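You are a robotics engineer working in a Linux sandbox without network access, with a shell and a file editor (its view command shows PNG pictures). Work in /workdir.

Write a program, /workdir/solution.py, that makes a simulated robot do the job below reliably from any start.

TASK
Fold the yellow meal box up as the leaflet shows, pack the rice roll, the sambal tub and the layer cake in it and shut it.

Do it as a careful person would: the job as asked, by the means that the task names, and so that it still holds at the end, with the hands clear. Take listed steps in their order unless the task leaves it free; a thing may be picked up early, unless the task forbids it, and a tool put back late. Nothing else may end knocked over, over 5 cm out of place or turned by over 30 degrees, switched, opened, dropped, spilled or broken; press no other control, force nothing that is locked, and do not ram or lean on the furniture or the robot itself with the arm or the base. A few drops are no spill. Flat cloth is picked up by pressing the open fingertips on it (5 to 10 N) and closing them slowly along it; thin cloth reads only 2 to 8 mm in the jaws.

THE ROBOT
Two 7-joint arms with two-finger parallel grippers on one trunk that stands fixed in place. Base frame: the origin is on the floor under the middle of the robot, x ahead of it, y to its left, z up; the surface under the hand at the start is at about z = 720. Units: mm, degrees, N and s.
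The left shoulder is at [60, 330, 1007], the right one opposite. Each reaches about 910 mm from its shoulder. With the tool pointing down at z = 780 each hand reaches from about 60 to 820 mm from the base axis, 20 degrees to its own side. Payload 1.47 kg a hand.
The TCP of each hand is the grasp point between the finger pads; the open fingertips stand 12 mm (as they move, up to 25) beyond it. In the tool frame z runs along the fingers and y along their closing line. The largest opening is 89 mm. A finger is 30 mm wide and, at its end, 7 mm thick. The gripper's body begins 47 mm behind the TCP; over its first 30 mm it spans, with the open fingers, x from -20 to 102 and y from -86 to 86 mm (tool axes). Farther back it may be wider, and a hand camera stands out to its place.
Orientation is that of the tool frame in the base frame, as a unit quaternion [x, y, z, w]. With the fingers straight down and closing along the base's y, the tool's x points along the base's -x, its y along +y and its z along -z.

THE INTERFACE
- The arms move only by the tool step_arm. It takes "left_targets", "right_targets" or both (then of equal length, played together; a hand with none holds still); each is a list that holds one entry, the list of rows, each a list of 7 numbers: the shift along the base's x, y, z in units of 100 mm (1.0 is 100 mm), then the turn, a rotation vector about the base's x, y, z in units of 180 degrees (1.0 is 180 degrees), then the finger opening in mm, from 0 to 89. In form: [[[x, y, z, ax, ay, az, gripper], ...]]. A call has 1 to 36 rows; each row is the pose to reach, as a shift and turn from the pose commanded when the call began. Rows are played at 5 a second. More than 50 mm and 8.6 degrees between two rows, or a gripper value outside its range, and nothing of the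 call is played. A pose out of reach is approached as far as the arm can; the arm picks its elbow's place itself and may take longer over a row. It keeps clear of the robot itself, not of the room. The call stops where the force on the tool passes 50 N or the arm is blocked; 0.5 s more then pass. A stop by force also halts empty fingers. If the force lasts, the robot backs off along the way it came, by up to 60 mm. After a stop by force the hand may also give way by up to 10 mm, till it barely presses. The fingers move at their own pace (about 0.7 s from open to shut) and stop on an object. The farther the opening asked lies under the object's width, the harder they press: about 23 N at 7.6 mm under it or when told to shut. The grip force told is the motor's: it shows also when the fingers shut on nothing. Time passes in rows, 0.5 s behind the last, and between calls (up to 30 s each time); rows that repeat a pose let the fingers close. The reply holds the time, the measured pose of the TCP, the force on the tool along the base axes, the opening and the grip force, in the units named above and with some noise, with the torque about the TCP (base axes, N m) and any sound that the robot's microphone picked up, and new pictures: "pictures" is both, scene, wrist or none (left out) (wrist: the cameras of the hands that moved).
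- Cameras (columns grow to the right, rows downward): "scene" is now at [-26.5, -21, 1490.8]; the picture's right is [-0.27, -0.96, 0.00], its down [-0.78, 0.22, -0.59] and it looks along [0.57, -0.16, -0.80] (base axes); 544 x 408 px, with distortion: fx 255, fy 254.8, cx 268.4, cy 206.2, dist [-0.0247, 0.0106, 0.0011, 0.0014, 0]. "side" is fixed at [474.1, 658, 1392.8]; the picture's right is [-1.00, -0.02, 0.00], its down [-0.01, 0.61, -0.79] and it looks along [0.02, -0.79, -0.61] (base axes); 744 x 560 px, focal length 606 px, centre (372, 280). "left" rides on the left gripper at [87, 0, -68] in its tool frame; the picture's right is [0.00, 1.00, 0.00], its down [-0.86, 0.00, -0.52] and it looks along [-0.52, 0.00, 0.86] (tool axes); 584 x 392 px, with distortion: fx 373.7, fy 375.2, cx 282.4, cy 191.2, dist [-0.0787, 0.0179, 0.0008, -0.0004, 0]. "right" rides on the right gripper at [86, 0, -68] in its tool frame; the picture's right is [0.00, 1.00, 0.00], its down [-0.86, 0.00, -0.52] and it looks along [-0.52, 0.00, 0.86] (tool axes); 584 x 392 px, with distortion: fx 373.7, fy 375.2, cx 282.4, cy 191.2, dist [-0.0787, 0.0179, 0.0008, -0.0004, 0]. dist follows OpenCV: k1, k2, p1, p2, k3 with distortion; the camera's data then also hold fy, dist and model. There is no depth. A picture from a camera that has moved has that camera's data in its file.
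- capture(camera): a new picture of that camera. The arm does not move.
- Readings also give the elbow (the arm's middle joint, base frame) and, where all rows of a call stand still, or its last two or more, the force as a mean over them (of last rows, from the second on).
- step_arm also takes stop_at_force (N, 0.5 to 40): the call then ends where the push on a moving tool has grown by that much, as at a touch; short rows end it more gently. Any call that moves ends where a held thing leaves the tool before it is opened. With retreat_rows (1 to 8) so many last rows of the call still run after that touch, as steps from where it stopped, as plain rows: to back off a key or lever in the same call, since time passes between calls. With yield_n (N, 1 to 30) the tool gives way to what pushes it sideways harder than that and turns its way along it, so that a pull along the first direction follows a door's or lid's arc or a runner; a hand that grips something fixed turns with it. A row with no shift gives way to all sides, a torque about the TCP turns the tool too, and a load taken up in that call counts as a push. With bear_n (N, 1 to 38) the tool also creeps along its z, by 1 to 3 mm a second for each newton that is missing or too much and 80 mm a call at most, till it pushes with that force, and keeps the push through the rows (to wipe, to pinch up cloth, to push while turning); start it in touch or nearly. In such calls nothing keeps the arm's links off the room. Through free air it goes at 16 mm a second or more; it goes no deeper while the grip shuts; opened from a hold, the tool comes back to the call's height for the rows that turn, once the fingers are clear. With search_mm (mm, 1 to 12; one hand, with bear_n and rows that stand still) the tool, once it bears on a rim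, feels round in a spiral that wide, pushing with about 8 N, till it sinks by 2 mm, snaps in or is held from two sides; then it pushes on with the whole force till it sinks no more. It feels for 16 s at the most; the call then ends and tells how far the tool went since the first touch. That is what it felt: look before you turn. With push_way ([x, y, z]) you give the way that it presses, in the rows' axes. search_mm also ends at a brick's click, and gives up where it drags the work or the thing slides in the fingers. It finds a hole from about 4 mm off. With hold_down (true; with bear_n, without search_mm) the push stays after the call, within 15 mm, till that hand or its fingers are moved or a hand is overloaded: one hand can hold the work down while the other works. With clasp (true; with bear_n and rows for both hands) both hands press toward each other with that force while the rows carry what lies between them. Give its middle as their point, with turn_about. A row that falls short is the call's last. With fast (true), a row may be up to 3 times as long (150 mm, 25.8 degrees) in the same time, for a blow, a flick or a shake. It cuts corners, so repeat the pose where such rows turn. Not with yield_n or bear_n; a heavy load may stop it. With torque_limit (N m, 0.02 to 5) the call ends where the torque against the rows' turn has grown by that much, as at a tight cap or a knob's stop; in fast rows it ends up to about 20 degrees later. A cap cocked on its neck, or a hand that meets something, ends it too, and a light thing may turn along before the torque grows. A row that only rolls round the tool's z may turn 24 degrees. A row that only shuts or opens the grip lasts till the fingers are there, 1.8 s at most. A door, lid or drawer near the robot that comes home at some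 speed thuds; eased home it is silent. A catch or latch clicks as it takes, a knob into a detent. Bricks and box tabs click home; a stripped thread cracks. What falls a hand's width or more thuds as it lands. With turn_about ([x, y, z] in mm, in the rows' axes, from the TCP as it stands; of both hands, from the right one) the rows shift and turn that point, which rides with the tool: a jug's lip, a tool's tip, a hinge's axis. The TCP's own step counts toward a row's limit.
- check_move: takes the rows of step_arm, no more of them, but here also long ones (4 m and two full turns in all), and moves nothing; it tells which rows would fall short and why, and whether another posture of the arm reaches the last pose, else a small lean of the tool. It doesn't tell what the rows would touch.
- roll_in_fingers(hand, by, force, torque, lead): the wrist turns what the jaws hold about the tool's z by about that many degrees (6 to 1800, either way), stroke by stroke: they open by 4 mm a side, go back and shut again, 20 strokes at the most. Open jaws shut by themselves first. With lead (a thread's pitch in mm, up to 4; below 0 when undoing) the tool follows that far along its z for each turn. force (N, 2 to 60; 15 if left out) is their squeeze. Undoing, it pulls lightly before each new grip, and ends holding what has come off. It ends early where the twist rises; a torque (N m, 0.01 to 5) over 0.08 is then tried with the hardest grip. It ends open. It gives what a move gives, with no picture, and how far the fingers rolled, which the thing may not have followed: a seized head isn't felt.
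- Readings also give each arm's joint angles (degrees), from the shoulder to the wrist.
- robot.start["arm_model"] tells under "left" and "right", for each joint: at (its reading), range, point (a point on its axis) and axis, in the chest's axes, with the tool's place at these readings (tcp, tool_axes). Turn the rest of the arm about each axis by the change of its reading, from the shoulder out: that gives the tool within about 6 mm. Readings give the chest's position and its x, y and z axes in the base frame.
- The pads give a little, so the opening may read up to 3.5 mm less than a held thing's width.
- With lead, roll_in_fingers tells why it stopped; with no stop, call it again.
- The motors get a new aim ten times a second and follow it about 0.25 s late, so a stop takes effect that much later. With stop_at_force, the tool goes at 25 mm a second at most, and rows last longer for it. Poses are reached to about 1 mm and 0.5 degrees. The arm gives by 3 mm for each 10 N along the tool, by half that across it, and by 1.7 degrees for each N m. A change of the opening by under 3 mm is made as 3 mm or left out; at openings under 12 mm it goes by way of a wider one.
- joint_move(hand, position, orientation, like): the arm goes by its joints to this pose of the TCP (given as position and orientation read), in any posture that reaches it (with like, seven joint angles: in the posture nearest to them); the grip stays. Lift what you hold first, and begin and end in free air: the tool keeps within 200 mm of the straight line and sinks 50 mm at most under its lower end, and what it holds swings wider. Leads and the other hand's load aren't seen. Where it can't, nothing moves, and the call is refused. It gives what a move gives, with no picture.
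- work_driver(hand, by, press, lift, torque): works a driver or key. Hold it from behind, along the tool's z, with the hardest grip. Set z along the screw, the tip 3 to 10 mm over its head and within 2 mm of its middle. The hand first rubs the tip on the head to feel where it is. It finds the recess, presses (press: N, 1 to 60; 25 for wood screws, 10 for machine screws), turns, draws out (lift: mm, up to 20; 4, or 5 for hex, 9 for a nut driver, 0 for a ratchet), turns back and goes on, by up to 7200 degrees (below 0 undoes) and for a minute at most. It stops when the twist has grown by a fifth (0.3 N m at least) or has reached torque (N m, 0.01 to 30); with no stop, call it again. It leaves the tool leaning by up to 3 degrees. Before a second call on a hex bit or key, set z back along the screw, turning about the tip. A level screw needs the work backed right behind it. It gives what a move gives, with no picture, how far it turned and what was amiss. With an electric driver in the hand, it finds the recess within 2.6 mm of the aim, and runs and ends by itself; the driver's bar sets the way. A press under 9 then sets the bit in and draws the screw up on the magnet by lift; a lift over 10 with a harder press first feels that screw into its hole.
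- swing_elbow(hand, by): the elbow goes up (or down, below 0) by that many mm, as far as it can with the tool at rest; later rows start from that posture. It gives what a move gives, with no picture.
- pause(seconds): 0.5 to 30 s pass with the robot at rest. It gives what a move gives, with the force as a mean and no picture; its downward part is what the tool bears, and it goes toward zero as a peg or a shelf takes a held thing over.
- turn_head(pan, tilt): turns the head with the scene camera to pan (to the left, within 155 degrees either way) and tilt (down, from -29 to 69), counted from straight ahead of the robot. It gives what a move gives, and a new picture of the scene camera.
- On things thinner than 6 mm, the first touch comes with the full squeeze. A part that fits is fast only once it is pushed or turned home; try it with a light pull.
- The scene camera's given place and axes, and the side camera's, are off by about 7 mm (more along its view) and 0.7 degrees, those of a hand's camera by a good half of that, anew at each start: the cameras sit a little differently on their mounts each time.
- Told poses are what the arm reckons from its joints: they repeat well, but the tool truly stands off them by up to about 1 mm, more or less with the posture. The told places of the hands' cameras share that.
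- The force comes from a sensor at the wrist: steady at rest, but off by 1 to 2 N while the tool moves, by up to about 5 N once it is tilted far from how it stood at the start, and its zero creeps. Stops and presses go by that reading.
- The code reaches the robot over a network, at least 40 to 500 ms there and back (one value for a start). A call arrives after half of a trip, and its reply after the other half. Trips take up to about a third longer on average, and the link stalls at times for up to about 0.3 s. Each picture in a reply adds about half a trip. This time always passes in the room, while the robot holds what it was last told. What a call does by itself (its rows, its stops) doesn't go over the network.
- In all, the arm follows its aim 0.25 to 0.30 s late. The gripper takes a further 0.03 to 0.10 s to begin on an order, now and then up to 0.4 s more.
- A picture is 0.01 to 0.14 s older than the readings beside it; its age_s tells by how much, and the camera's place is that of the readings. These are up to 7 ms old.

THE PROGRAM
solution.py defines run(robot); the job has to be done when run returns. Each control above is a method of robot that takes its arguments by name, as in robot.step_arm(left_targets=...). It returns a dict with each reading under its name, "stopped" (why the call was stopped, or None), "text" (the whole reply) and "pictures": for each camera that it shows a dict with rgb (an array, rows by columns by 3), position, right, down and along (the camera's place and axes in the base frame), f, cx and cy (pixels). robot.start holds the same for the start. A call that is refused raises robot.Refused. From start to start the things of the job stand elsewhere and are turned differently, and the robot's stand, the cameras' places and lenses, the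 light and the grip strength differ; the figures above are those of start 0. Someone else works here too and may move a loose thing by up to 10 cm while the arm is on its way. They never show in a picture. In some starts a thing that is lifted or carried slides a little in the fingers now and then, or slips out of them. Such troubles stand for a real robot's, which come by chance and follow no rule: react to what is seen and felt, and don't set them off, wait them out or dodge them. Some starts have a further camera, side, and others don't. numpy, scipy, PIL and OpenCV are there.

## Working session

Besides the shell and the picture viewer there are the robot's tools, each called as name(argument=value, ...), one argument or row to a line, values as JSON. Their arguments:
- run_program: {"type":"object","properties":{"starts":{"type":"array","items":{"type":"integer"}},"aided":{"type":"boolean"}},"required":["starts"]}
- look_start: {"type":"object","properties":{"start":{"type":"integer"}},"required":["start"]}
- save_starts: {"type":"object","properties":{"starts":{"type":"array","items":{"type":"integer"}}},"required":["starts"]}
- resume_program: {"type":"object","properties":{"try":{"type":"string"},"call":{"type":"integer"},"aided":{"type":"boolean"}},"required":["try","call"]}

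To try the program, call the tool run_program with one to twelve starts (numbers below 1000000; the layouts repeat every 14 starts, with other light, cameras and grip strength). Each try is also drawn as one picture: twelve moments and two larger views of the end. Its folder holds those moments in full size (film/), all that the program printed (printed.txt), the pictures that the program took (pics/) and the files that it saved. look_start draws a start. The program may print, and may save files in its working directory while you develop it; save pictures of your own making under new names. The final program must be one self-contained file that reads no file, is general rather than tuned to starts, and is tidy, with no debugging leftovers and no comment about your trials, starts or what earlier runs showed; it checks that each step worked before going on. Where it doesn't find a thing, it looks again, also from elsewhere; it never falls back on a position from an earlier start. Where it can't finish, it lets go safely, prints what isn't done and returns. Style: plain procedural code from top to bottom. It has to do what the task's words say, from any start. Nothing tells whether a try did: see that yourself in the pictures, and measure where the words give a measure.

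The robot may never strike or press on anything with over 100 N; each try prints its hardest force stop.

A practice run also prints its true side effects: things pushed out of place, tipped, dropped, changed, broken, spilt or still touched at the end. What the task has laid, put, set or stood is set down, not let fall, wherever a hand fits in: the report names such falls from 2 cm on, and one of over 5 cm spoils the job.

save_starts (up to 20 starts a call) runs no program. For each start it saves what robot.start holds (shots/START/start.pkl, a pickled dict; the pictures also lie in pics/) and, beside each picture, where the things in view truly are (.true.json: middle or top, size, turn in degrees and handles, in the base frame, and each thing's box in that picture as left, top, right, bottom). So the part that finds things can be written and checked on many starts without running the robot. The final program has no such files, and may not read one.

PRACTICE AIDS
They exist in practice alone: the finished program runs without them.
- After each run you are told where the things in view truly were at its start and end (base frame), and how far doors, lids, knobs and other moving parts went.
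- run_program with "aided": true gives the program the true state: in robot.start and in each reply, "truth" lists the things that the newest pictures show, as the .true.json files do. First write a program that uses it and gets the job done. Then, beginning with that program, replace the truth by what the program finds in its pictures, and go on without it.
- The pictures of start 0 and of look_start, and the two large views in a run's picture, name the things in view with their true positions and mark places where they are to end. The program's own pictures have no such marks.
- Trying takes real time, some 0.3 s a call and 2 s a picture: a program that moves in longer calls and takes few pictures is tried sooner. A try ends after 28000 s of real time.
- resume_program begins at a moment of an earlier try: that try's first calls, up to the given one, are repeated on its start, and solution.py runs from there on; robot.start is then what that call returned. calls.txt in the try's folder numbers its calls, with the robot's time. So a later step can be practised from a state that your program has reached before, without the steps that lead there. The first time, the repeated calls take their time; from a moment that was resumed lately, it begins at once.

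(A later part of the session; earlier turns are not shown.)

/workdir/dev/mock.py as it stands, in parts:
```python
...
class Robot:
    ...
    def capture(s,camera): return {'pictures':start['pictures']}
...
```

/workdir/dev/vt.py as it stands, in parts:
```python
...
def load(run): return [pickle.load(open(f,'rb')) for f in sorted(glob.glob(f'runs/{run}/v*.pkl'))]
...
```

run_program(
  starts=[100,101,102,103,104,105,106],
)

```text
start 100: the program ran to its end; ended at 930 s after 419 calls; force stops 0; side effects: none; picture: runs/081_start100/film.png
truly, at the start (base frame, mm): yellow meal box middle [517.0, -142.0, 721.0], turned -12.0 degrees; rice roll middle [457.0, -441.0, 738.0], turned 91.0 degrees; yellow meal box inside top [517.0, -141.0, 723.0], turned -12.0 degrees; sambal tub middle [532.0, -440.0, 738.0], turned 91.0 degrees; layer cake middle [607.0, -438.0, 738.0], turned 91.0 degrees; serving tray middle [532.0, -440.0, 725.0], turned 91.0 degrees; yellow meal box inner wall middle [480.0, -309.0, 721.0], turned to -0.0 degrees (shut 90.0, open 0.0); yellow meal box wall top middle [487.0, -277.0, 721.0], turned to -0.0 degrees (shut 90.0, open 0.0); yellow meal box back wall middle [539.0, -39.0, 721.0], turned to -0.0 degrees (shut 90.0, open 0.0); yellow meal box front wall middle [494.0, -246.0, 721.0], turned to -0.0 degrees (shut 90.0, open 0.0); yellow meal box left back ear middle [421.0, -16.0, 721.0], turned to 0.0 degrees (shut 90.0, open 0.0); yellow meal box left front ear middle [377.0, -217.0, 721.0], turned to -0.0 degrees (shut 90.0, open 0.0); yellow meal box lid middle [561.0, 59.0, 721.0], turned to 0.0 degrees (shut 90.0, open 0.0); yellow meal box left lid wing middle [455.0, 86.0, 721.0], turned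 to 0.0 degrees (shut 90.0, open 0.0); yellow meal box left side middle [399.0, -117.0, 721.0], turned to -0.0 degrees (shut 90.0, open 0.0); yellow meal box right back ear middle [656.0, -68.0, 721.0], turned to 0.0 degrees (shut 90.0, open 0.0)
truly, at the end (base frame, mm): yellow meal box middle [502.0, -62.0, 721.0], turned -14.0 degrees; rice roll middle [473.0, -54.0, 737.0], turned -104.0 degrees; yellow meal box inside top [502.0, -61.0, 723.0], turned -14.0 degrees; sambal tub middle [545.0, -34.0, 737.0], turned 17.0 degrees; layer cake middle [529.0, -94.0, 737.0], turned -104.0 degrees; yellow meal box wall top middle [483.0, -133.0, 780.0], turned to 89.0 degrees (shut 90.0, open 0.0); yellow meal box lid middle [504.0, -55.0, 778.0], turned to 92.9 degrees (shut 90.0, open 0.0); yellow meal box lid flap middle [486.0, -125.0, 753.0], turned to 87.0 degrees (shut 90.0, open 0.0); yellow meal box inner wall middle [484.0, -130.0, 751.0], turned to 90.3 degrees (shut 90.0, open 0.0); yellow meal box front wall middle [483.0, -137.0, 751.0], turned to 89.5 degrees (shut 90.0, open 0.0); yellow meal box right front ear middle [543.0, -149.0, 750.0], turned to 89.6 degrees (shut 90.0, open 0.0); yellow meal box left front ear middle [424.0, -118.0, 750.0], turned to 89.6 degrees (shut 90.0, open 0.0); yellow meal box right lid wing middle [585.0, -79.0, 756.0], turned to 97.0 degrees (shut 90.0, open 0.0); yellow meal box left lid wing middle [420.0, -37.0, 756.0], turned to 93.8 degrees (shut 90.0, open 0.0); yellow meal box right side middle [590.0, -85.0, 751.0], turned to 91.3 degrees (shut 90.0, open 0.0); yellow meal box left side middle [414.0, -39.0, 751.0], turned to 91.0 degrees (shut 90.0, open 0.0)
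truly, parts that move: yellow meal box inner wall turns from 90 (shut) to 0 (open) degrees: -0 at the start, -0 to 109.5 on the way, 90.3 at the end; yellow meal box wall top turns from 90 (shut) to 0 (open) degrees: -0 at the start, -0 to 98.5 on the way, 89 at the end; yellow meal box back wall turns from 90 (shut) to 0 (open) degrees: -0 at the start, -0.3 to 90.5 on the way, 88 at the end; yellow meal box front wall turns from 90 (shut) to 0 (open) degrees: -0 at the start, -0.5 to 90.5 on the way, 89.5 at the end; yellow meal box left back ear turns from 90 (shut) to 0 (open) degrees: 0 at the start, -52 to 158.1 on the way, 91.3 at the end; yellow meal box left front ear turns from 90 (shut) to 0 (open) degrees: -0 at the start, -52 to 157.4 on the way, 89.6 at the end; yellow meal box lid turns from 90 (shut) to 0 (open) degrees: 0 at the start, -0.9 to 92.9 on the way, 92.9 at the end; yellow meal box left lid wing turns from 90 (shut) to 0 (open) degrees: 0 at the start, 0 to 159.5 on the way, 93.8 at the end
The box is folded, packed and shut.

start 101: the program ran to its end; ended at 832 s after 418 calls; force stops 1, the hardest at 50 N; side effects: none; picture: runs/081_start101/film.png
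truly, at the start (base frame, mm): yellow meal box middle [544.0, -16.0, 721.0], turned 5.0 degrees; rice roll middle [539.0, -305.0, 738.0], turned 25.0 degrees; yellow meal box inside top [544.0, -15.0, 723.0], turned 5.0 degrees; sambal tub middle [571.0, -373.0, 738.0], turned 25.0 degrees; layer cake middle [603.0, -440.0, 738.0], turned 25.0 degrees; yellow meal box left back ear middle [416.0, 76.0, 721.0], turned to 0.0 degrees (shut 90.0, open 0.0); yellow meal box left side middle [424.0, -27.0, 721.0], turned to -0.0 degrees (shut 90.0, open 0.0); yellow meal box back wall middle [535.0, 89.0, 721.0], turned to -0.0 degrees (shut 90.0, open 0.0); yellow meal box left lid wing middle [418.0, 183.0, 721.0], turned to 0.0 degrees (shut 90.0, open 0.0); yellow meal box left front ear middle [433.0, -129.0, 721.0], turned to -0.0 degrees (shut 90.0, open 0.0); yellow meal box lid middle [527.0, 189.0, 721.0], turned to 0.0 degrees (shut 90.0, open 0.0); yellow meal box front wall middle [553.0, -122.0, 721.0], turned to -0.0 degrees (shut 90.0, open 0.0); yellow meal box right back ear middle [656.0, 96.0, 721.0], turned to 0.0 degrees (shut 90.0, open 0.0); yellow meal box right side middle [665.0, -6.0, 721.0], turned to -0.0 degrees (shut 90.0, open 0.0); yellow meal box wall top middle [556.0, -154.0, 721.0], turned to -0.0 degrees (shut 90.0, open 0.0); yellow meal box inner wall middle [559.0, -186.0, 721.0], turned to -0.0 degrees (shut 90.0, open 0.0)
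truly, at the end (base frame, mm): yellow meal box middle [503.0, -62.0, 721.0], turned -14.0 degrees; rice roll middle [472.0, -54.0, 737.0], turned -104.0 degrees; yellow meal box inside top [503.0, -60.0, 723.0], turned -14.0 degrees; sambal tub middle [544.0, -35.0, 737.0], turned -34.0 degrees; layer cake middle [530.0, -92.0, 737.0], turned -104.0 degrees; yellow meal box wall top middle [485.0, -133.0, 780.0], turned to 88.6 degrees (shut 90.0, open 0.0); yellow meal box lid middle [504.0, -55.0, 778.0], turned to 93.0 degrees (shut 90.0, open 0.0); yellow meal box lid flap middle [487.0, -125.0, 753.0], turned to 86.9 degrees (shut 90.0, open 0.0); yellow meal box inner wall middle [486.0, -129.0, 751.0], turned to 90.7 degrees (shut 90.0, open 0.0); yellow meal box front wall middle [484.0, -136.0, 751.0], turned to 89.5 degrees (shut 90.0, open 0.0); yellow meal box right front ear middle [545.0, -148.0, 750.0], turned to 89.6 degrees (shut 90.0, open 0.0); yellow meal box left front ear middle [425.0, -118.0, 750.0], turned to 89.6 degrees (shut 90.0, open 0.0); yellow meal box right lid wing middle [585.0, -78.0, 756.0], turned to 97.0 degrees (shut 90.0, open 0.0); yellow meal box left lid wing middle [421.0, -37.0, 756.0], turned to 94.1 degrees (shut 90.0, open 0.0); yellow meal box right side middle [591.0, -83.0, 751.0], turned to 91.3 degrees (shut 90.0, open 0.0); yellow meal box left side middle [414.0, -40.0, 751.0], turned to 90.2 degrees (shut 90.0, open 0.0)
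truly, parts that move: yellow meal box left back ear turns from 90 (shut) to 0 (open) degrees: 0 at the start, -47.7 to 156.4 on the way, 90.8 at the end; yellow meal box left side turns from 90 (shut) to 0 (open) degrees: -0 at the start, -0 to 151.8 on the way, 90.2 at the end; yellow meal box back wall turns from 90 (shut) to 0 (open) degrees: -0 at the start, -0.2 to 90.5 on the way, 88 at the end; yellow meal box left lid wing turns from 90 (shut) to 0 (open) degrees: 0 at the start, 0 to 160.6 on the way, 94.1 at the end; yellow meal box left front ear turns from 90 (shut) to 0 (open) degrees: -0 at the start, -47.7 to 156.8 on the way, 89.6 at the end; yellow meal box lid turns from 90 (shut) to 0 (open) degrees: 0 at the start, -0.8 to 93 on the way, 93 at the end; yellow meal box front wall turns from 90 (shut) to 0 (open) degrees: -0 at the start, -0 to 90.5 on the way, 89.5 at the end; yellow meal box right back ear turns from 90 (shut) to 0 (open) degrees: 0 at the start, -65.7 to 156.4 on the way, 91.2 at the end
Trying to fold and lock the front wall: stopped in row 4 (left hand): the force on the tool passed its limit at 50 N (the readings are from after the stop); the commanded pose is now the measured one
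The box is folded, packed and shut.

start 102: the program ran to its end; ended at 848 s after 445 calls; force stops 0; side effects: none; picture: runs/081_start102/film.png
truly, at the start (base frame, mm): yellow meal box middle [480.0, -26.0, 721.0], turned -78.0 degrees; rice roll middle [630.0, -341.0, 738.0], turned -54.0 degrees; yellow meal box inside top [482.0, -26.0, 723.0], turned -78.0 degrees; sambal tub middle [570.0, -385.0, 738.0], turned -54.0 degrees; layer cake middle [510.0, -430.0, 738.0], turned -54.0 degrees; yellow meal box back wall middle [584.0, -4.0, 721.0], turned to -0.0 degrees (shut 90.0, open 0.0); yellow meal box left side middle [455.0, 92.0, 721.0], turned to -0.0 degrees (shut 90.0, open 0.0); yellow meal box left back ear middle [555.0, 114.0, 721.0], turned to 0.0 degrees (shut 90.0, open 0.0); yellow meal box front wall middle [377.0, -49.0, 721.0], turned to -0.0 degrees (shut 90.0, open 0.0); yellow meal box left front ear middle [355.0, 70.0, 721.0], turned to -0.0 degrees (shut 90.0, open 0.0); yellow meal box right side middle [506.0, -144.0, 721.0], turned to -0.0 degrees (shut 90.0, open 0.0); yellow meal box right back ear middle [606.0, -122.0, 721.0], turned to 0.0 degrees (shut 90.0, open 0.0); yellow meal box lid middle [682.0, 18.0, 721.0], turned to 0.0 degrees (shut 90.0, open 0.0); yellow meal box wall top middle [345.0, -56.0, 721.0], turned to -0.0 degrees (shut 90.0, open 0.0); yellow meal box left lid wing middle [662.0, 125.0, 721.0], turned to 0.0 degrees (shut 90.0, open 0.0); serving tray middle [570.0, -385.0, 725.0], turned -54.0 degrees
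truly, at the end (base frame, mm): yellow meal box middle [502.0, -63.0, 721.0], turned -14.0 degrees; rice roll middle [472.0, -59.0, 737.0], turned 77.0 degrees; yellow meal box inside top [502.0, -62.0, 723.0], turned -14.0 degrees; sambal tub middle [544.0, -37.0, 737.0], turned -157.0 degrees; layer cake middle [529.0, -100.0, 737.0], turned 76.0 degrees; yellow meal box wall top middle [484.0, -135.0, 780.0], turned to 89.5 degrees (shut 90.0, open 0.0); yellow meal box lid middle [503.0, -57.0, 778.0], turned to 93.4 degrees (shut 90.0, open 0.0); yellow meal box lid flap middle [486.0, -127.0, 751.0], turned to 86.4 degrees (shut 90.0, open 0.0); yellow meal box inner wall middle [485.0, -131.0, 751.0], turned to 89.8 degrees (shut 90.0, open 0.0); yellow meal box front wall middle [484.0, -138.0, 751.0], turned to 89.5 degrees (shut 90.0, open 0.0); yellow meal box right front ear middle [544.0, -149.0, 750.0], turned to 89.6 degrees (shut 90.0, open 0.0); yellow meal box left front ear middle [424.0, -120.0, 750.0], turned to 89.6 degrees (shut 90.0, open 0.0); yellow meal box right lid wing middle [585.0, -79.0, 756.0], turned to 96.8 degrees (shut 90.0, open 0.0); yellow meal box left lid wing middle [419.0, -39.0, 755.0], turned to 91.9 degrees (shut 90.0, open 0.0); yellow meal box right side middle [590.0, -85.0, 751.0], turned to 91.2 degrees (shut 90.0, open 0.0); yellow meal box left side middle [413.0, -42.0, 751.0], turned to 90.6 degrees (shut 90.0, open 0.0)
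truly, parts that move: yellow meal box back wall turns from 90 (shut) to 0 (open) degrees: -0 at the start, -0.3 to 90.5 on the way, 88 at the end; yellow meal box left side turns from 90 (shut) to 0 (open) degrees: -0 at the start, -0 to 152.7 on the way, 90.6 at the end; yellow meal box left back ear turns from 90 (shut) to 0 (open) degrees: 0 at the start, -51.1 to 157.6 on the way, 90.9 at the end; yellow meal box front wall turns from 90 (shut) to 0 (open) degrees: -0 at the start, -0 to 90.5 on the way, 89.5 at the end; yellow meal box left front ear turns from 90 (shut) to 0 (open) degrees: -0 at the start, -51.1 to 157.5 on the way, 89.6 at the end; yellow meal box right side turns from 90 (shut) to 0 (open) degrees: -0 at the start, -0 to 156.7 on the way, 91.2 at the end; yellow meal box right back ear turns from 90 (shut) to 0 (open) degrees: 0 at the start, -64.1 to 156.9 on the way, 91.1 at the end; yellow meal box lid turns from 90 (shut) to 0 (open) degrees: 0 at the start, -0.6 to 93.4 on the way, 93.4 at the end
The box is folded, packed and shut.

start 103: the program ran to its end; ended at 846 s after 421 calls; force stops 0; side effects: none; picture: runs/081_start103/film.png
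truly, at the start (base frame, mm): yellow meal box middle [601.0, 39.0, 721.0], turned -6.0 degrees; rice roll middle [670.0, -350.0, 738.0], turned -116.0 degrees; yellow meal box inside top [602.0, 41.0, 723.0], turned -6.0 degrees; sambal tub middle [603.0, -317.0, 738.0], turned -116.0 degrees; layer cake middle [536.0, -284.0, 738.0], turned -116.0 degrees; yellow meal box left back ear middle [493.0, 154.0, 721.0], turned to 0.0 degrees (shut 90.0, open 0.0); yellow meal box left side middle [482.0, 53.0, 721.0], turned to -0.0 degrees (shut 90.0, open 0.0); yellow meal box left lid wing middle [516.0, 260.0, 721.0], turned to 0.0 degrees (shut 90.0, open 0.0); yellow meal box back wall middle [613.0, 144.0, 721.0], turned to -0.0 degrees (shut 90.0, open 0.0); yellow meal box left front ear middle [470.0, -50.0, 721.0], turned to -0.0 degrees (shut 90.0, open 0.0); yellow meal box lid middle [624.0, 244.0, 721.0], turned to 0.0 degrees (shut 90.0, open 0.0); yellow meal box front wall middle [590.0, -66.0, 721.0], turned to -0.0 degrees (shut 90.0, open 0.0); yellow meal box wall top middle [586.0, -98.0, 721.0], turned to -0.0 degrees (shut 90.0, open 0.0); serving tray middle [603.0, -317.0, 725.0], turned -116.0 degrees; yellow meal box inner wall middle [583.0, -130.0, 721.0], turned to 0.0 degrees (shut 90.0, open 0.0); yellow meal box right back ear middle [732.0, 128.0, 721.0], turned to 0.0 degrees (shut 90.0, open 0.0)
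truly, at the end (base frame, mm): yellow meal box middle [504.0, -66.0, 721.0], turned -14.0 degrees; rice roll middle [473.0, -65.0, 737.0], turned 76.0 degrees; yellow meal box inside top [504.0, -65.0, 723.0], turned -14.0 degrees; sambal tub middle [547.0, -39.0, 737.0], turned -160.0 degrees; layer cake middle [531.0, -99.0, 737.0], turned -104.0 degrees; yellow meal box wall top middle [486.0, -138.0, 780.0], turned to 89.1 degrees (shut 90.0, open 0.0); yellow meal box lid middle [506.0, -60.0, 776.0], turned to 94.6 degrees (shut 90.0, open 0.0); yellow meal box inner wall middle [487.0, -134.0, 751.0], turned to 90.2 degrees (shut 90.0, open 0.0); yellow meal box front wall middle [485.0, -141.0, 751.0], turned to 89.5 degrees (shut 90.0, open 0.0); yellow meal box lid flap middle [488.0, -130.0, 748.0], turned to 85.3 degrees (shut 90.0, open 0.0); yellow meal box right front ear middle [546.0, -153.0, 750.0], turned to 89.6 degrees (shut 90.0, open 0.0); yellow meal box left front ear middle [426.0, -122.0, 750.0], turned to 89.6 degrees (shut 90.0, open 0.0); yellow meal box right lid wing middle [587.0, -83.0, 754.0], turned to 97.0 degrees (shut 90.0, open 0.0); yellow meal box left lid wing middle [422.0, -41.0, 754.0], turned to 93.1 degrees (shut 90.0, open 0.0); yellow meal box right side middle [592.0, -89.0, 751.0], turned to 91.2 degrees (shut 90.0, open 0.0); yellow meal box left side middle [416.0, -44.0, 751.0], turned to 91.1 degrees (shut 90.0, open 0.0)
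truly, parts that move: yellow meal box left back ear turns from 90 (shut) to 0 (open) degrees: 0 at the start, -53.3 to 156.3 on the way, 91 at the end; yellow meal box left side turns from 90 (shut) to 0 (open) degrees: -0 at the start, -0 to 153.3 on the way, 91.1 at the end; yellow meal box left lid wing turns from 90 (shut) to 0 (open) degrees: 0 at the start, 0 to 158.6 on the way, 93.1 at the end; yellow meal box back wall turns from 90 (shut) to 0 (open) degrees: -0 at the start, -0.3 to 90.5 on the way, 88 at the end; yellow meal box left front ear turns from 90 (shut) to 0 (open) degrees: -0 at the start, -53.3 to 155.3 on the way, 89.6 at the end; yellow meal box lid turns from 90 (shut) to 0 (open) degrees: 0 at the start, -0.6 to 94.6 on the way, 94.6 at the end; yellow meal box front wall turns from 90 (shut) to 0 (open) degrees: -0 at the start, -0 to 90.4 on the way, 89.5 at the end; yellow meal box wall top turns from 90 (shut) to 0 (open) degrees: -0 at the start, -0 to 98.5 on the way, 89.1 at the end
The box is folded, packed and shut.

start 104: the program ran to its end; ended at 857 s after 407 calls; force stops 0; side effects: none; picture: runs/081_start104/film.png
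truly, at the start (base frame, mm): yellow meal box middle [622.0, -18.0, 721.0], turned -11.0 degrees; rice roll middle [495.0, -417.0, 738.0], turned 139.0 degrees; yellow meal box inside top [623.0, -17.0, 723.0], turned -11.0 degrees; sambal tub middle [544.0, -361.0, 738.0], turned 139.0 degrees; layer cake middle [594.0, -304.0, 738.0], turned 139.0 degrees; yellow meal box left side middle [504.0, 5.0, 721.0], turned to -0.0 degrees (shut 90.0, open 0.0); yellow meal box left front ear middle [485.0, -96.0, 721.0], turned to -0.0 degrees (shut 90.0, open 0.0); yellow meal box left back ear middle [523.0, 105.0, 721.0], turned to 0.0 degrees (shut 90.0, open 0.0); serving tray middle [544.0, -361.0, 725.0], turned 139.0 degrees; yellow meal box front wall middle [602.0, -122.0, 721.0], turned to -0.0 degrees (shut 90.0, open 0.0); yellow meal box back wall middle [642.0, 86.0, 721.0], turned to -0.0 degrees (shut 90.0, open 0.0); yellow meal box wall top middle [596.0, -154.0, 721.0], turned to -0.0 degrees (shut 90.0, open 0.0); yellow meal box left lid wing middle [555.0, 208.0, 721.0], turned to 0.0 degrees (shut 90.0, open 0.0); yellow meal box inner wall middle [590.0, -185.0, 721.0], turned to 0.0 degrees (shut 90.0, open 0.0); yellow meal box lid middle [661.0, 184.0, 721.0], turned to 0.0 degrees (shut 90.0, open 0.0); yellow meal box right side middle [741.0, -41.0, 721.0], turned to -0.0 degrees (shut 90.0, open 0.0)
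truly, at the end (base frame, mm): yellow meal box middle [503.0, -61.0, 721.0], turned -14.0 degrees; rice roll middle [469.0, -59.0, 737.0], turned 76.0 degrees; yellow meal box inside top [503.0, -60.0, 723.0], turned -14.0 degrees; sambal tub middle [543.0, -35.0, 737.0], turned 20.0 degrees; layer cake middle [527.0, -95.0, 737.0], turned 76.0 degrees; yellow meal box wall top middle [485.0, -133.0, 780.0], turned to 88.9 degrees (shut 90.0, open 0.0); yellow meal box lid middle [504.0, -55.0, 777.0], turned to 94.0 degrees (shut 90.0, open 0.0); yellow meal box inner wall middle [486.0, -129.0, 751.0], turned to 90.4 degrees (shut 90.0, open 0.0); yellow meal box lid flap middle [487.0, -125.0, 750.0], turned to 85.9 degrees (shut 90.0, open 0.0); yellow meal box front wall middle [484.0, -136.0, 751.0], turned to 89.5 degrees (shut 90.0, open 0.0); yellow meal box left front ear middle [425.0, -118.0, 750.0], turned to 89.6 degrees (shut 90.0, open 0.0); yellow meal box right front ear middle [545.0, -148.0, 750.0], turned to 89.6 degrees (shut 90.0, open 0.0); yellow meal box right lid wing middle [586.0, -77.0, 755.0], turned to 97.3 degrees (shut 90.0, open 0.0); yellow meal box left lid wing middle [421.0, -37.0, 755.0], turned to 93.3 degrees (shut 90.0, open 0.0); yellow meal box left side middle [414.0, -40.0, 751.0], turned to 90.8 degrees (shut 90.0, open 0.0); yellow meal box right side middle [591.0, -83.0, 751.0], turned to 91.3 degrees (shut 90.0, open 0.0)
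truly, parts that move: yellow meal box left side turns from 90 (shut) to 0 (open) degrees: -0 at the start, -0 to 152.8 on the way, 90.8 at the end; yellow meal box left front ear turns from 90 (shut) to 0 (open) degrees: -0 at the start, -51.5 to 157.4 on the way, 89.6 at the end; yellow meal box left back ear turns from 90 (shut) to 0 (open) degrees: 0 at the start, -51.4 to 156.3 on the way, 91.1 at the end; yellow meal box front wall turns from 90 (shut) to 0 (open) degrees: -0 at the start, -0.1 to 90.5 on the way, 89.5 at the end; yellow meal box back wall turns from 90 (shut) to 0 (open) degrees: -0 at the start, -0.2 to 90.5 on the way, 88 at the end; yellow meal box wall top turns from 90 (shut) to 0 (open) degrees: -0 at the start, -0.1 to 98.5 on the way, 88.9 at the end; yellow meal box left lid wing turns from 90 (shut) to 0 (open) degrees: 0 at the start, 0 to 159.1 on the way, 93.3 at the end; yellow meal box inner wall turns from 90 (shut) to 0 (open) degrees: 0 at the start, 0 to 108.9 on the way, 90.4 at the end
The box is folded, packed and shut.

start 105: the program ran to its end; ended at 855 s after 420 calls; force stops 0; side effects: none; picture: runs/081_start105/film.png
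truly, at the start (base frame, mm): yellow meal box middle [483.0, -101.0, 721.0], turned 15.0 degrees; rice roll middle [452.0, -549.0, 738.0], turned 146.0 degrees; yellow meal box inside top [482.0, -100.0, 723.0], turned 15.0 degrees; sambal tub middle [495.0, -487.0, 738.0], turned 146.0 degrees; layer cake middle [537.0, -425.0, 738.0], turned 146.0 degrees; yellow meal box back wall middle [456.0, 1.0, 721.0], turned to -0.0 degrees (shut 90.0, open 0.0); yellow meal box left side middle [366.0, -132.0, 721.0], turned to 0.0 degrees (shut 90.0, open 0.0); yellow meal box front wall middle [509.0, -204.0, 721.0], turned to -0.0 degrees (shut 90.0, open 0.0); yellow meal box left back ear middle [340.0, -32.0, 721.0], turned to 0.0 degrees (shut 90.0, open 0.0); yellow meal box right side middle [600.0, -71.0, 721.0], turned to -0.0 degrees (shut 90.0, open 0.0); yellow meal box left front ear middle [392.0, -231.0, 721.0], turned to -0.0 degrees (shut 90.0, open 0.0); yellow meal box wall top middle [518.0, -235.0, 721.0], turned to 0.0 degrees (shut 90.0, open 0.0); yellow meal box right back ear middle [574.0, 28.0, 721.0], turned to 0.0 degrees (shut 90.0, open 0.0); yellow meal box right front ear middle [625.0, -171.0, 721.0], turned to -0.0 degrees (shut 90.0, open 0.0); yellow meal box lid middle [431.0, 98.0, 721.0], turned to -0.0 degrees (shut 90.0, open 0.0); yellow meal box inner wall middle [526.0, -266.0, 721.0], turned to 0.0 degrees (shut 90.0, open 0.0)
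truly, at the end (base frame, mm): yellow meal box middle [503.0, -62.0, 721.0], turned -14.0 degrees; rice roll middle [471.0, -57.0, 737.0], turned 76.0 degrees; yellow meal box inside top [503.0, -60.0, 723.0], turned -14.0 degrees; sambal tub middle [544.0, -33.0, 737.0], turned 12.0 degrees; layer cake middle [529.0, -95.0, 737.0], turned 76.0 degrees; yellow meal box wall top middle [485.0, -133.0, 780.0], turned to 89.0 degrees (shut 90.0, open 0.0); yellow meal box lid middle [505.0, -55.0, 778.0], turned to 93.3 degrees (shut 90.0, open 0.0); yellow meal box lid flap middle [487.0, -125.0, 752.0], turned to 86.6 degrees (shut 90.0, open 0.0); yellow meal box inner wall middle [486.0, -129.0, 751.0], turned to 90.3 degrees (shut 90.0, open 0.0); yellow meal box front wall middle [484.0, -136.0, 751.0], turned to 89.5 degrees (shut 90.0, open 0.0); yellow meal box right front ear middle [545.0, -148.0, 750.0], turned to 89.6 degrees (shut 90.0, open 0.0); yellow meal box left front ear middle [425.0, -118.0, 750.0], turned to 89.6 degrees (shut 90.0, open 0.0); yellow meal box right lid wing middle [586.0, -78.0, 756.0], turned to 97.0 degrees (shut 90.0, open 0.0); yellow meal box left lid wing middle [420.0, -37.0, 756.0], turned to 92.0 degrees (shut 90.0, open 0.0); yellow meal box right side middle [591.0, -84.0, 751.0], turned to 91.2 degrees (shut 90.0, open 0.0); yellow meal box left side middle [414.0, -39.0, 751.0], turned to 90.5 degrees (shut 90.0, open 0.0)
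truly, parts that move: yellow meal box back wall turns from 90 (shut) to 0 (open) degrees: -0 at the start, -0.3 to 90.5 on the way, 88 at the end; yellow meal box left side turns from 90 (shut) to 0 (open) degrees: 0 at the start, 0 to 152.5 on the way, 90.5 at the end; yellow meal box front wall turns from 90 (shut) to 0 (open) degrees: -0 at the start, -0 to 90.5 on the way, 89.5 at the end; yellow meal box left back ear turns from 90 (shut) to 0 (open) degrees: 0 at the start, -50.4 to 156.4 on the way, 91 at the end; yellow meal box right side turns from 90 (shut) to 0 (open) degrees: -0 at the start, -0 to 157.9 on the way, 91.2 at the end; yellow meal box left front ear turns from 90 (shut) to 0 (open) degrees: -0 at the start, -50.5 to 155.9 on the way, 89.6 at the end; yellow meal box wall top turns from 90 (shut) to 0 (open) degrees: 0 at the start, -0.1 to 98.7 on the way, 89 at the end; yellow meal box right back ear turns from 90 (shut) to 0 (open) degrees: 0 at the start, -68.3 to 158.3 on the way, 91.6 at the end
The box is folded, packed and shut.

start 106: the program ran to its end; ended at 854 s after 434 calls; force stops 0; side effects: none; picture: runs/081_start106/film.png
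truly, at the start (base frame, mm): yellow meal box middle [483.0, -181.0, 721.0], turned 38.0 degrees; rice roll middle [411.0, -526.0, 738.0], turned 99.0 degrees; yellow meal box inside top [482.0, -180.0, 723.0], turned 38.0 degrees; sambal tub middle [485.0, -514.0, 738.0], turned 99.0 degrees; layer cake middle [559.0, -501.0, 738.0], turned 99.0 degrees; serving tray middle [485.0, -514.0, 725.0], turned 99.0 degrees; yellow meal box right back ear middle [516.0, -26.0, 721.0], turned to 0.0 degrees (shut 90.0, open 0.0); yellow meal box right lid wing middle [441.0, 52.0, 721.0], turned to 0.0 degrees (shut 90.0, open 0.0); yellow meal box back wall middle [419.0, -97.0, 721.0], turned to -0.0 degrees (shut 90.0, open 0.0); yellow meal box lid middle [357.0, -18.0, 721.0], turned to -0.0 degrees (shut 90.0, open 0.0); yellow meal box left front ear middle [451.0, -336.0, 721.0], turned to -0.0 degrees (shut 90.0, open 0.0); yellow meal box right side middle [579.0, -107.0, 721.0], turned to -0.0 degrees (shut 90.0, open 0.0); yellow meal box lid flap middle [298.0, 58.0, 721.0], turned to 0.0 degrees (shut 90.0, open 0.0); yellow meal box left lid wing middle [269.0, -82.0, 721.0], turned to 0.0 degrees (shut 90.0, open 0.0); yellow meal box left back ear middle [325.0, -174.0, 721.0], turned to 0.0 degrees (shut 90.0, open 0.0); yellow meal box inner wall middle [588.0, -315.0, 721.0], turned to -0.0 degrees (shut 90.0, open 0.0)
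truly, at the end (base frame, mm): yellow meal box middle [502.0, -61.0, 721.0], turned -14.0 degrees; rice roll middle [471.0, -57.0, 737.0], turned -103.0 degrees; yellow meal box inside top [502.0, -60.0, 723.0], turned -14.0 degrees; sambal tub middle [543.0, -34.0, 737.0], turned 26.0 degrees; layer cake middle [529.0, -95.0, 737.0], turned -103.0 degrees; yellow meal box wall top middle [484.0, -133.0, 780.0], turned to 88.6 degrees (shut 90.0, open 0.0); yellow meal box lid middle [503.0, -55.0, 778.0], turned to 93.2 degrees (shut 90.0, open 0.0); yellow meal box lid flap middle [486.0, -125.0, 752.0], turned to 86.6 degrees (shut 90.0, open 0.0); yellow meal box inner wall middle [485.0, -129.0, 751.0], turned to 90.7 degrees (shut 90.0, open 0.0); yellow meal box front wall middle [484.0, -136.0, 751.0], turned to 89.5 degrees (shut 90.0, open 0.0); yellow meal box right front ear middle [544.0, -147.0, 750.0], turned to 89.6 degrees (shut 90.0, open 0.0); yellow meal box left front ear middle [425.0, -118.0, 750.0], turned to 89.6 degrees (shut 90.0, open 0.0); yellow meal box right lid wing middle [585.0, -77.0, 756.0], turned to 97.1 degrees (shut 90.0, open 0.0); yellow meal box left lid wing middle [419.0, -37.0, 756.0], turned to 92.3 degrees (shut 90.0, open 0.0); yellow meal box right side middle [590.0, -83.0, 751.0], turned to 91.2 degrees (shut 90.0, open 0.0); yellow meal box left side middle [414.0, -40.0, 751.0], turned to 91.2 degrees (shut 90.0, open 0.0)
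truly, parts that move: yellow meal box right back ear turns from 90 (shut) to 0 (open) degrees: 0 at the start, -68 to 156.8 on the way, 91.6 at the end; yellow meal box right lid wing turns from 90 (shut) to 0 (open) degrees: 0 at the start, 0 to 165.2 on the way, 97.1 at the end; yellow meal box back wall turns from 90 (shut) to 0 (open) degrees: -0 at the start, -0.3 to 90.5 on the way, 88 at the end; yellow meal box lid turns from 90 (shut) to 0 (open) degrees: -0 at the start, -0.7 to 93.2 on the way, 93.2 at the end; yellow meal box left front ear turns from 90 (shut) to 0 (open) degrees: -0 at the start, -54.4 to 155.9 on the way, 89.6 at the end; yellow meal box right side turns from 90 (shut) to 0 (open) degrees: -0 at the start, -0 to 157.9 on the way, 91.2 at the end; yellow meal box lid flap turns from 90 (shut) to 0 (open) degrees: 0 at the start, 0 to 112.9 on the way, 86.6 at the end; yellow meal box left lid wing turns from 90 (shut) to 0 (open) degrees: 0 at the start, 0 to 157.4 on the way, 92.3 at the end
The box is folded, packed and shut.
```

```bash
cd /workdir; cp solution.py dev/final_v1.py; ls runs/081_start101 runs/081_start101/film; ls runs/081_start101/pics | tr '\n' ' '; sed -n 150,260p runs/081_start101/calls.txt | awk '{printf "%s:%s:%s ",$1,$2,substr($4,1,4)}'
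```

```text
runs/081_start101:
calls.txt
film
film.png
pics
printed.txt
solution.py

runs/081_start101/film:
00_0s.png
01_40s.png
02_70s.png
03_113s.png
04_148s.png
05_209s.png
06_262s.png
07_347s.png
08_432s.png
09_604s.png
10_715s.png
11_832s.png
000_left.json 000_left.png 000_right.json 000_right.png 000_scene.json 000_scene.png 000_side.json 000_side.png 002_scene.json 002_scene.png 009_right.json 009_right.png 010_left.json 010_left.png 024_right.json 024_right.png 025_left.json 025_left.png 031_left.json 031_left.png 032_right.json 032_right.png 039_left.json 039_left.png 040_right.json 040_right.png 047_left.json 047_left.png 048_right.json 048_right.png 056_left.json 056_left.png 060_left.json 060_left.png 075_left.json 075_left.png 082_right.json 082_right.png 086_right.json 086_right.png 100_right.json 100_right.png 108_right.json 108_right.png 112_right.json 112_right.png 125_right.json 125_right.png 138_right.json 138_right.png 144_left.json 144_left.png 149_left.json 149_left.png 162_left.json 162_left.png 175_left.json 175_left.png 181_right.json 181_right.png 188_scene.json 188_scene.png 193_right.json 193_right.png 197_right.json 197_right.png 237_left.json 237_left.png 238_right.json 238_right.png 250_right.json 250_right.png 251_left.json 251_left.png 263_right.json 263_right.png 264_left.json 264_left.png 271_left.json 271_left.png 274_left.json 274_left.png 286_left.json 286_left.png 293_left.json 293_left.png 298_left.json 298_left.png 310_left.json 310_left.png 317_left.json 317_left.png 321_left.json 321_left.png 334_left.json 334_left.png 342_left.json 342_left.png 345_left.json 345_left.png 354_left.json 354_left.png 359_right.json 359_right.png 361_right.json 361_right.png 364_right.json 364_right.png 372_left.json 372_left.png 379_right.json 379_right.png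 383_right.json 383_right.png 385_right.json 385_right.png 388_right.json 388_right.png 396_left.json 396_left.png 403_right.json 403_right.png 407_right.json 407_right.png 410_right.json 410_right.png 414_right.json 414_right.png 422_left.json 422_left.png 430_right.json 430_right.png 435_right.json 435_right.png 467_right.json 467_right.png 150:321.3:step 151:322.2:swin 152:323.6:step 153:324.7:step 154:325.9:step 155:326.1:capt 156:327.2:step 157:328.4:step 158:329.7:step 159:330.8:step 160:330.9:capt 161:332.8:step 162:333.7:swin 163:335.6:step 164:335.7:capt 165:338.8:step 166:339.8:swin 167:341.6:step 168:343.1:step 169:347.0:step 170:348.5:step 171:353.4:step 172:354.4:swin 173:359.1:step 174:360.8:step 175:364.1:step 176:368.7:paus 177:370.2:step 178:371.6:step 179:373.1:step 180:374.6:step 181:375.9:step 182:377.2:step 183:378.5:step 184:379.8:step 185:381.0:step 186:382.3:step 187:383.6:step 188:384.9:step 189:386.3:step 190:387.6:step 191:388.8:step 192:390.1:step 193:391.4:step 194:393.6:step 195:394.9:step 196:396.4:step 197:397.6:step 198:401.1:step 199:402.3:swin 200:403.6:step 201:403.7:capt 202:403.9:capt 203:406.9:step 204:408.0:swin 205:410.1:step 206:415.7:paus 207:417.2:step 208:418.3:step 209:419.6:step 210:423.0:step 211:424.0:swin 212:425.2:step 213:425.4:capt 214:425.6:capt 215:427.6:step 216:431.1:step 217:432.1:step 218:434.6:step 219:435.9:step 220:437.2:step 221:438.1:step 222:440.1:step 223:441.1:swin 224:442.2:step 225:442.4:capt 226:442.6:capt 227:443.7:step 228:445.2:step 229:453.1:step 230:454.1:swin 231:455.4:step 232:455.5:capt 233:458.7:step 234:461.1:step 235:461.3:capt 236:465.3:step 237:467.2:step 238:468.7:step 239:470.6:step 240:472.1:step 241:475.8:step 242:478.6:step 243:484.3:paus 244:487.0:step 245:489.5:step 246:489.6:capt 247:492.0:step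 248:494.1:step 249:496.8:step 250:504.1:step 251:505.6:swin 252:507.1:step 253:507.2:capt 254:510.3:step 255:511.5:swin 256:514.0:step 257:514.1:capt 258:517.3:step 259:519.2:step 260:520.7:step 
```

View /workdir/runs/081_start101/film.png

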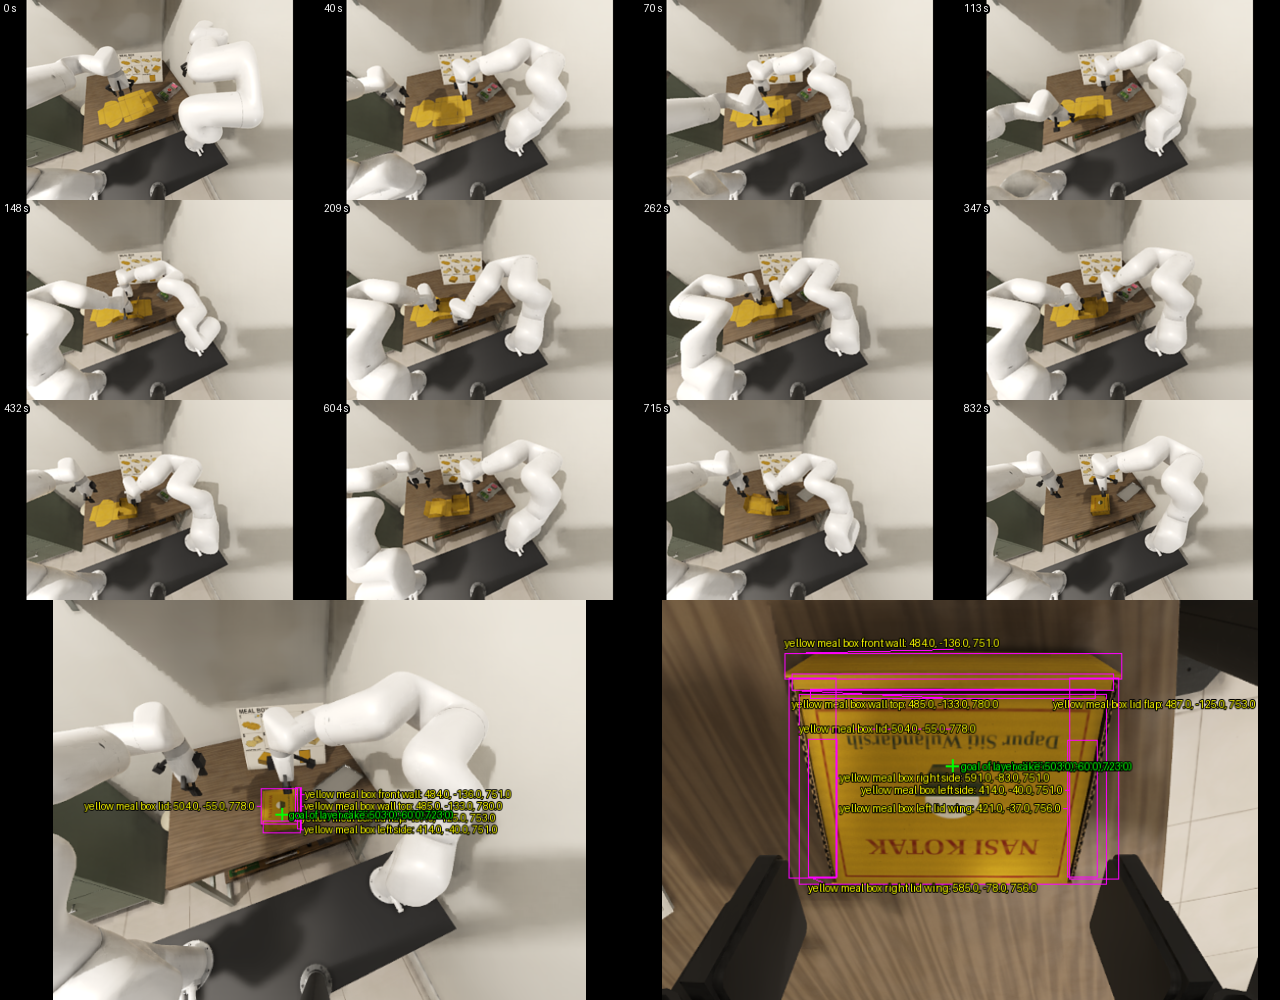

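```bash
cd /workdir; python3 - <<'E'
import cv2,numpy as np,json
r='runs/081_start101/pics/'
ims=[cv2.resize(cv2.imread(r+n+'.png'),(584,392)) for n in ('175_left','181_right','188_scene','193_right')]
cv2.imwrite('pics/m.png',np.vstack([np.hstack(ims[:2]),np.hstack(ims[2:])]))
for n in ('175_left','181_right','193_right'): print(json.load(open(r+n+'.json'))['position'])
E
sed -n 143,165p runs/081_start101/calls.txt | tr '\n' ';'; grep -A8 "== fold and lock" runs/065_start54/trace.txt | cut -c1-130
```

```text
[560.8, 276.7, 930.7]
[449.2, -206.9, 929.2]
[462.8, -213.5, 928.9]
143 310.8 s capture;144 312.7 s step_arm;145 314.2 s step_arm;146 315.4 s step_arm;147 317.9 s step_arm;148 319.0 s step_arm;149 319.1 s capture;150 321.3 s step_arm;151 322.2 s swing_elbow;152 323.6 s step_arm;153 324.7 s step_arm;154 325.9 s step_arm;155 326.1 s capture;156 327.2 s step_arm;157 328.4 s step_arm;158 329.7 s step_arm;159 330.8 s step_arm;160 330.9 s capture;161 332.8 s step_arm;162 333.7 s swing_elbow;163 335.6 s step_arm;164 335.7 s capture;165 338.8 s step_arm;== fold and lock the front wall
171 326s lift_hands<take_places l[-1,149,130]F[0,0,0]g89/0 r[-1,-103,13]F[0,0,0]g0/17 Ls=91 Rs=92 Lfe=94 Rfe=92 Lbe=92 Rbe=92 T=1 
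172 328s lift_hands<take_places l[-1,149,138]F[0,0,0]g89/0 r[0,-103,125]F[0,0,0]g0/18 Ls=91 Rs=92 Lfe=94 Rfe=92 Lbe=92 Rbe=92 T=1 
173 329s take_places<hold_box l[-1,149,138]F[0,0,0]g89/0 r[16,-200,125]F[0,0,0]g0/17 Ls=91 Rs=92 Lfe=94 Rfe=92 Lbe=92 Rbe=92 T=1 I
174 331s travel<take_places l[-5,131,130]F[0,0,0]g0/17 r[5,-202,130]F[0,0,0]g89/0 Ls=91 Rs=92 Lfe=94 Rfe=92 Lbe=92 Rbe=92 T=1 I=1 
175 332s take_places<hold_box l[0,103,130]F[0,0,0]g0/17 r[0,-174,130]F[0,0,0]g89/0 Ls=91 Rs=92 Lfe=94 Rfe=92 Lbe=92 Rbe=92 T=1 I=1
177 334s travel<press l[0,55,12]F[0,0,0]g0/17 r[-1,-176,130]F[0,0,0]g89/0 Ls=91 Rs=92 Lfe=94 Rfe=92 Lbe=92 Rbe=92 T=1 I=1 box=[-1,
178 336s keep_elbow_up<travel l[0,55,12]F[0,0,0]g0/17 r[-1,-176,130]F[0,0,0]g89/0 Ls=91 Rs=92 Lfe=94 Rfe=92 Lbe=92 Rbe=92 T=1 I=1 
179 337s press<hold_box l[-3,55,4]F[-5,1,23]g0/15 r[-1,-176,130]F[0,0,0]g89/0 Ls=91 Rs=92 Lfe=94 Rfe=92 Lbe=92 Rbe=92 T=1 I=1 box=
```

View /workdir/pics/m.png

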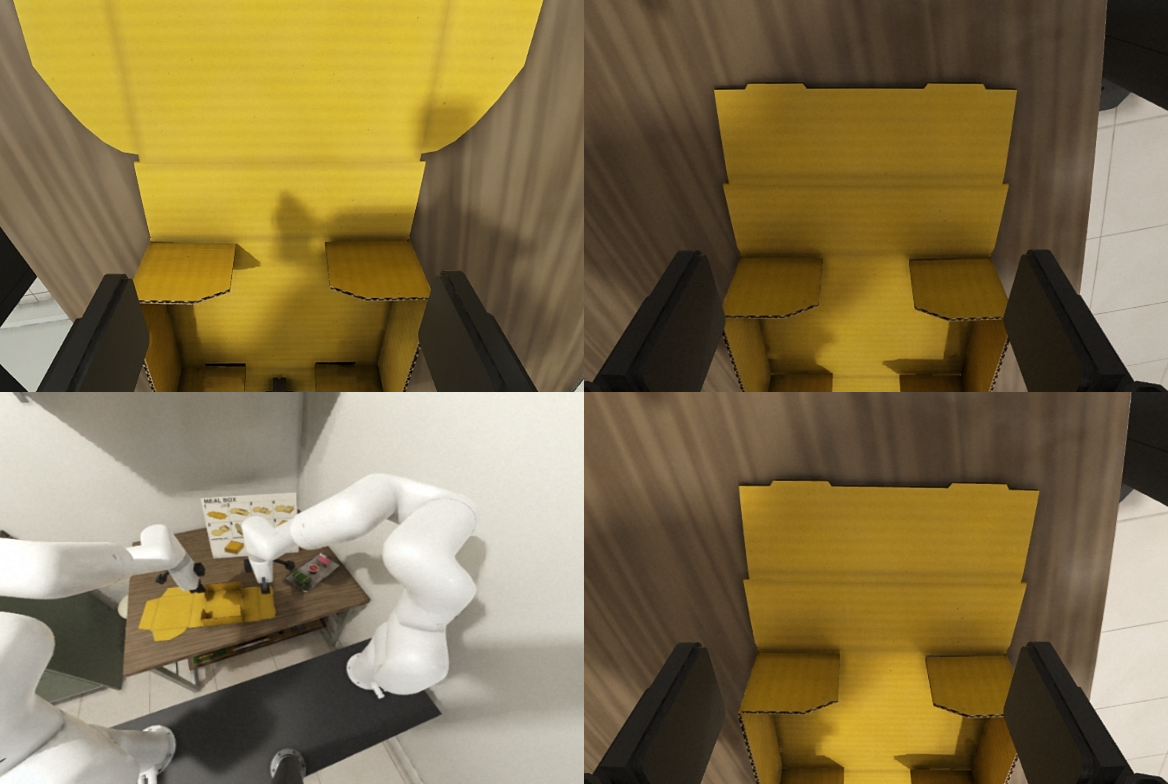

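```bash
cd /workdir; cat > solution.py <<'E'
def run(robot):
    print(robot.start['text'][:1300])
    robot.capture(camera='right'); robot.capture(camera='left'); robot.capture(camera='side')
E
```

```text
(no output)
```

resume_program(
  try="081_start101",
  call=156,
)

```text
start 101: the program ran to its end; ended at 328 s after 3 calls; force stops 1, the hardest at 50 N; side effects: none; picture: runs/082_start101/film.png
truly, at the start (base frame, mm): yellow meal box middle [544.0, -16.0, 721.0], turned 5.0 degrees; rice roll middle [539.0, -305.0, 738.0], turned 25.0 degrees; yellow meal box inside top [544.0, -15.0, 723.0], turned 5.0 degrees; sambal tub middle [571.0, -373.0, 738.0], turned 25.0 degrees; layer cake middle [603.0, -440.0, 738.0], turned 25.0 degrees; yellow meal box left back ear middle [416.0, 76.0, 721.0], turned to 0.0 degrees (shut 90.0, open 0.0); yellow meal box left side middle [424.0, -27.0, 721.0], turned to -0.0 degrees (shut 90.0, open 0.0); yellow meal box back wall middle [535.0, 89.0, 721.0], turned to -0.0 degrees (shut 90.0, open 0.0); yellow meal box left lid wing middle [418.0, 183.0, 721.0], turned to 0.0 degrees (shut 90.0, open 0.0); yellow meal box left front ear middle [433.0, -129.0, 721.0], turned to -0.0 degrees (shut 90.0, open 0.0); yellow meal box lid middle [527.0, 189.0, 721.0], turned to 0.0 degrees (shut 90.0, open 0.0); yellow meal box front wall middle [553.0, -122.0, 721.0], turned to -0.0 degrees (shut 90.0, open 0.0); yellow meal box right back ear middle [656.0, 96.0, 721.0], turned to 0.0 degrees (shut 90.0, open 0.0); yellow meal box right side middle [665.0, -6.0, 721.0], turned to -0.0 degrees (shut 90.0, open 0.0); yellow meal box wall top middle [556.0, -154.0, 721.0], turned to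 -0.0 degrees (shut 90.0, open 0.0); yellow meal box inner wall middle [559.0, -186.0, 721.0], turned to -0.0 degrees (shut 90.0, open 0.0)
truly, at the end (base frame, mm): yellow meal box middle [509.0, 47.0, 721.0], turned -13.0 degrees; rice roll middle [539.0, -305.0, 738.0], turned 25.0 degrees; yellow meal box inside top [509.0, 48.0, 723.0], turned -13.0 degrees; sambal tub middle [571.0, -373.0, 738.0], turned 25.0 degrees; layer cake middle [603.0, -440.0, 738.0], turned 25.0 degrees; yellow meal box left back ear middle [464.0, 131.0, 750.0], turned to 91.7 degrees (shut 90.0, open 0.0); yellow meal box right back ear middle [585.0, 104.0, 749.0], turned to 91.6 degrees (shut 90.0, open 0.0); yellow meal box inner wall middle [471.0, -119.0, 722.0], turned to 0.0 degrees (shut 90.0, open 0.0); yellow meal box wall top middle [478.0, -88.0, 722.0], turned to 0.1 degrees (shut 90.0, open 0.0); yellow meal box back wall middle [532.0, 150.0, 722.0], turned to -0.0 degrees (shut 90.0, open 0.0); yellow meal box right side middle [597.0, 27.0, 751.0], turned to 91.9 degrees (shut 90.0, open 0.0); yellow meal box left side middle [420.0, 67.0, 751.0], turned to 90.1 degrees (shut 90.0, open 0.0); yellow meal box front wall middle [485.0, -56.0, 722.0], turned to 0.0 degrees (shut 90.0, open 0.0); yellow meal box left front ear middle [432.0, -10.0, 750.0], turned to 92.1 degrees (shut 90.0, open 0.0); yellow meal box right front ear middle [552.0, -37.0, 749.0], turned to 91.5 degrees (shut 90.0, open 0.0); yellow meal box lid middle [555.0, 248.0, 721.0], turned to -0.0 degrees (shut 90.0, open 0.0)
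truly, parts that move: yellow meal box left back ear turns from 90 (shut) to 0 (open) degrees: 0 at the start, -47.7 to 156.4 on the way, 91.7 at the end; yellow meal box left side turns from 90 (shut) to 0 (open) degrees: -0 at the start, -0 to 151.8 on the way, 90.1 at the end; yellow meal box back wall turns from 90 (shut) to 0 (open) degrees: -0 at the start, -0.2 to 0.3 on the way, -0 at the end; yellow meal box left lid wing turns from 90 (shut) to 0 (open) degrees: 0 at the start, 0 to 0 on the way, 0 at the end; yellow meal box left front ear turns from 90 (shut) to 0 (open) degrees: -0 at the start, -47.7 to 156.8 on the way, 92.1 at the end; yellow meal box lid turns from 90 (shut) to 0 (open) degrees: 0 at the start, 0 to 0.1 on the way, -0 at the end; yellow meal box front wall turns from 90 (shut) to 0 (open) degrees: -0 at the start, -0 to 0.1 on the way, 0 at the end; yellow meal box right back ear turns from 90 (shut) to 0 (open) degrees: 0 at the start, -65.7 to 156.4 on the way, 91.6 at the end
time_s: 327.2
left_position: [521.9, 102.9, 868.8]
left_orientation: [0.782, 0.622, -0.04, 0.033]
left_ft_force: [0.2, -0.3, -0.4]
left_mean force: [0.25, -0.33, -0.55]
left_torque: [0.04, 0.03, 0.0]
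left_grip_width: 0.0
left_grip_force: 13.0
left_joint angles: [48.9, 15.9, -26.2, 116.0, 16.8, 49.7, 89.7]
left_elbow: [159.9, 251.2, 1276.1]
right_position: [469.1, -124.0, 869.8]
right_orientation: [-0.623, 0.782, -0.001, 0.002]
right_ft_force: [1.2, 0.2, 0.0]
right_mean force: [1.21, 0.23, -0.1]
right_torque: [-0.06, 0.19, 0.0]
right_grip_width: 88.8
right_grip_force: 0.1
right_joint angles: [53.0, 5.7, -26.5, 128.1, 3.3, 46.7, 127.2]
right_elbow: [124.1, -284.1, 1294.0]
left joints allow a turn about the tool's z of: [270.0, -90.0]
right joints allow a turn about the tool's z of: [50.0, -300.0]
chest position: [0.1, 0.2, 1006.9]
chest axes: [[1.0, 0.0, 0.0], [0.0, 1.0, 0.0], [0.0, 0.0, 1.0]]
head pan, tilt: [-20.3, 53.2]
stops so far: 1, the hardest at 50 N
```

```bash
cd /workdir; ls runs/082_start101/pics runs/082_start101/film | tr '\n' ' '; python3 - <<'E'
import cv2,numpy as np,glob
fs=sorted(glob.glob('runs/082_start101/pics/*.png'))[-3:]
ims=[cv2.resize(cv2.imread(f),(660,460)) for f in fs]+[cv2.resize(cv2.imread(sorted(glob.glob('runs/082_start101/film/*.png'))[-1]),(660,460))]
cv2.imwrite('pics/m.png',np.vstack([np.hstack(ims[:2]),np.hstack(ims[2:])]))
E
```

```text
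runs/082_start101/film: 00_0s.png 01_28s.png 02_50s.png 03_70s.png 04_90s.png 05_113s.png 06_148s.png 07_178s.png 08_209s.png 09_246s.png 10_294s.png 11_328s.png  runs/082_start101/pics: 191_right.json 191_right.png 192_left.json 192_left.png 193_side.json 193_side.png 
```

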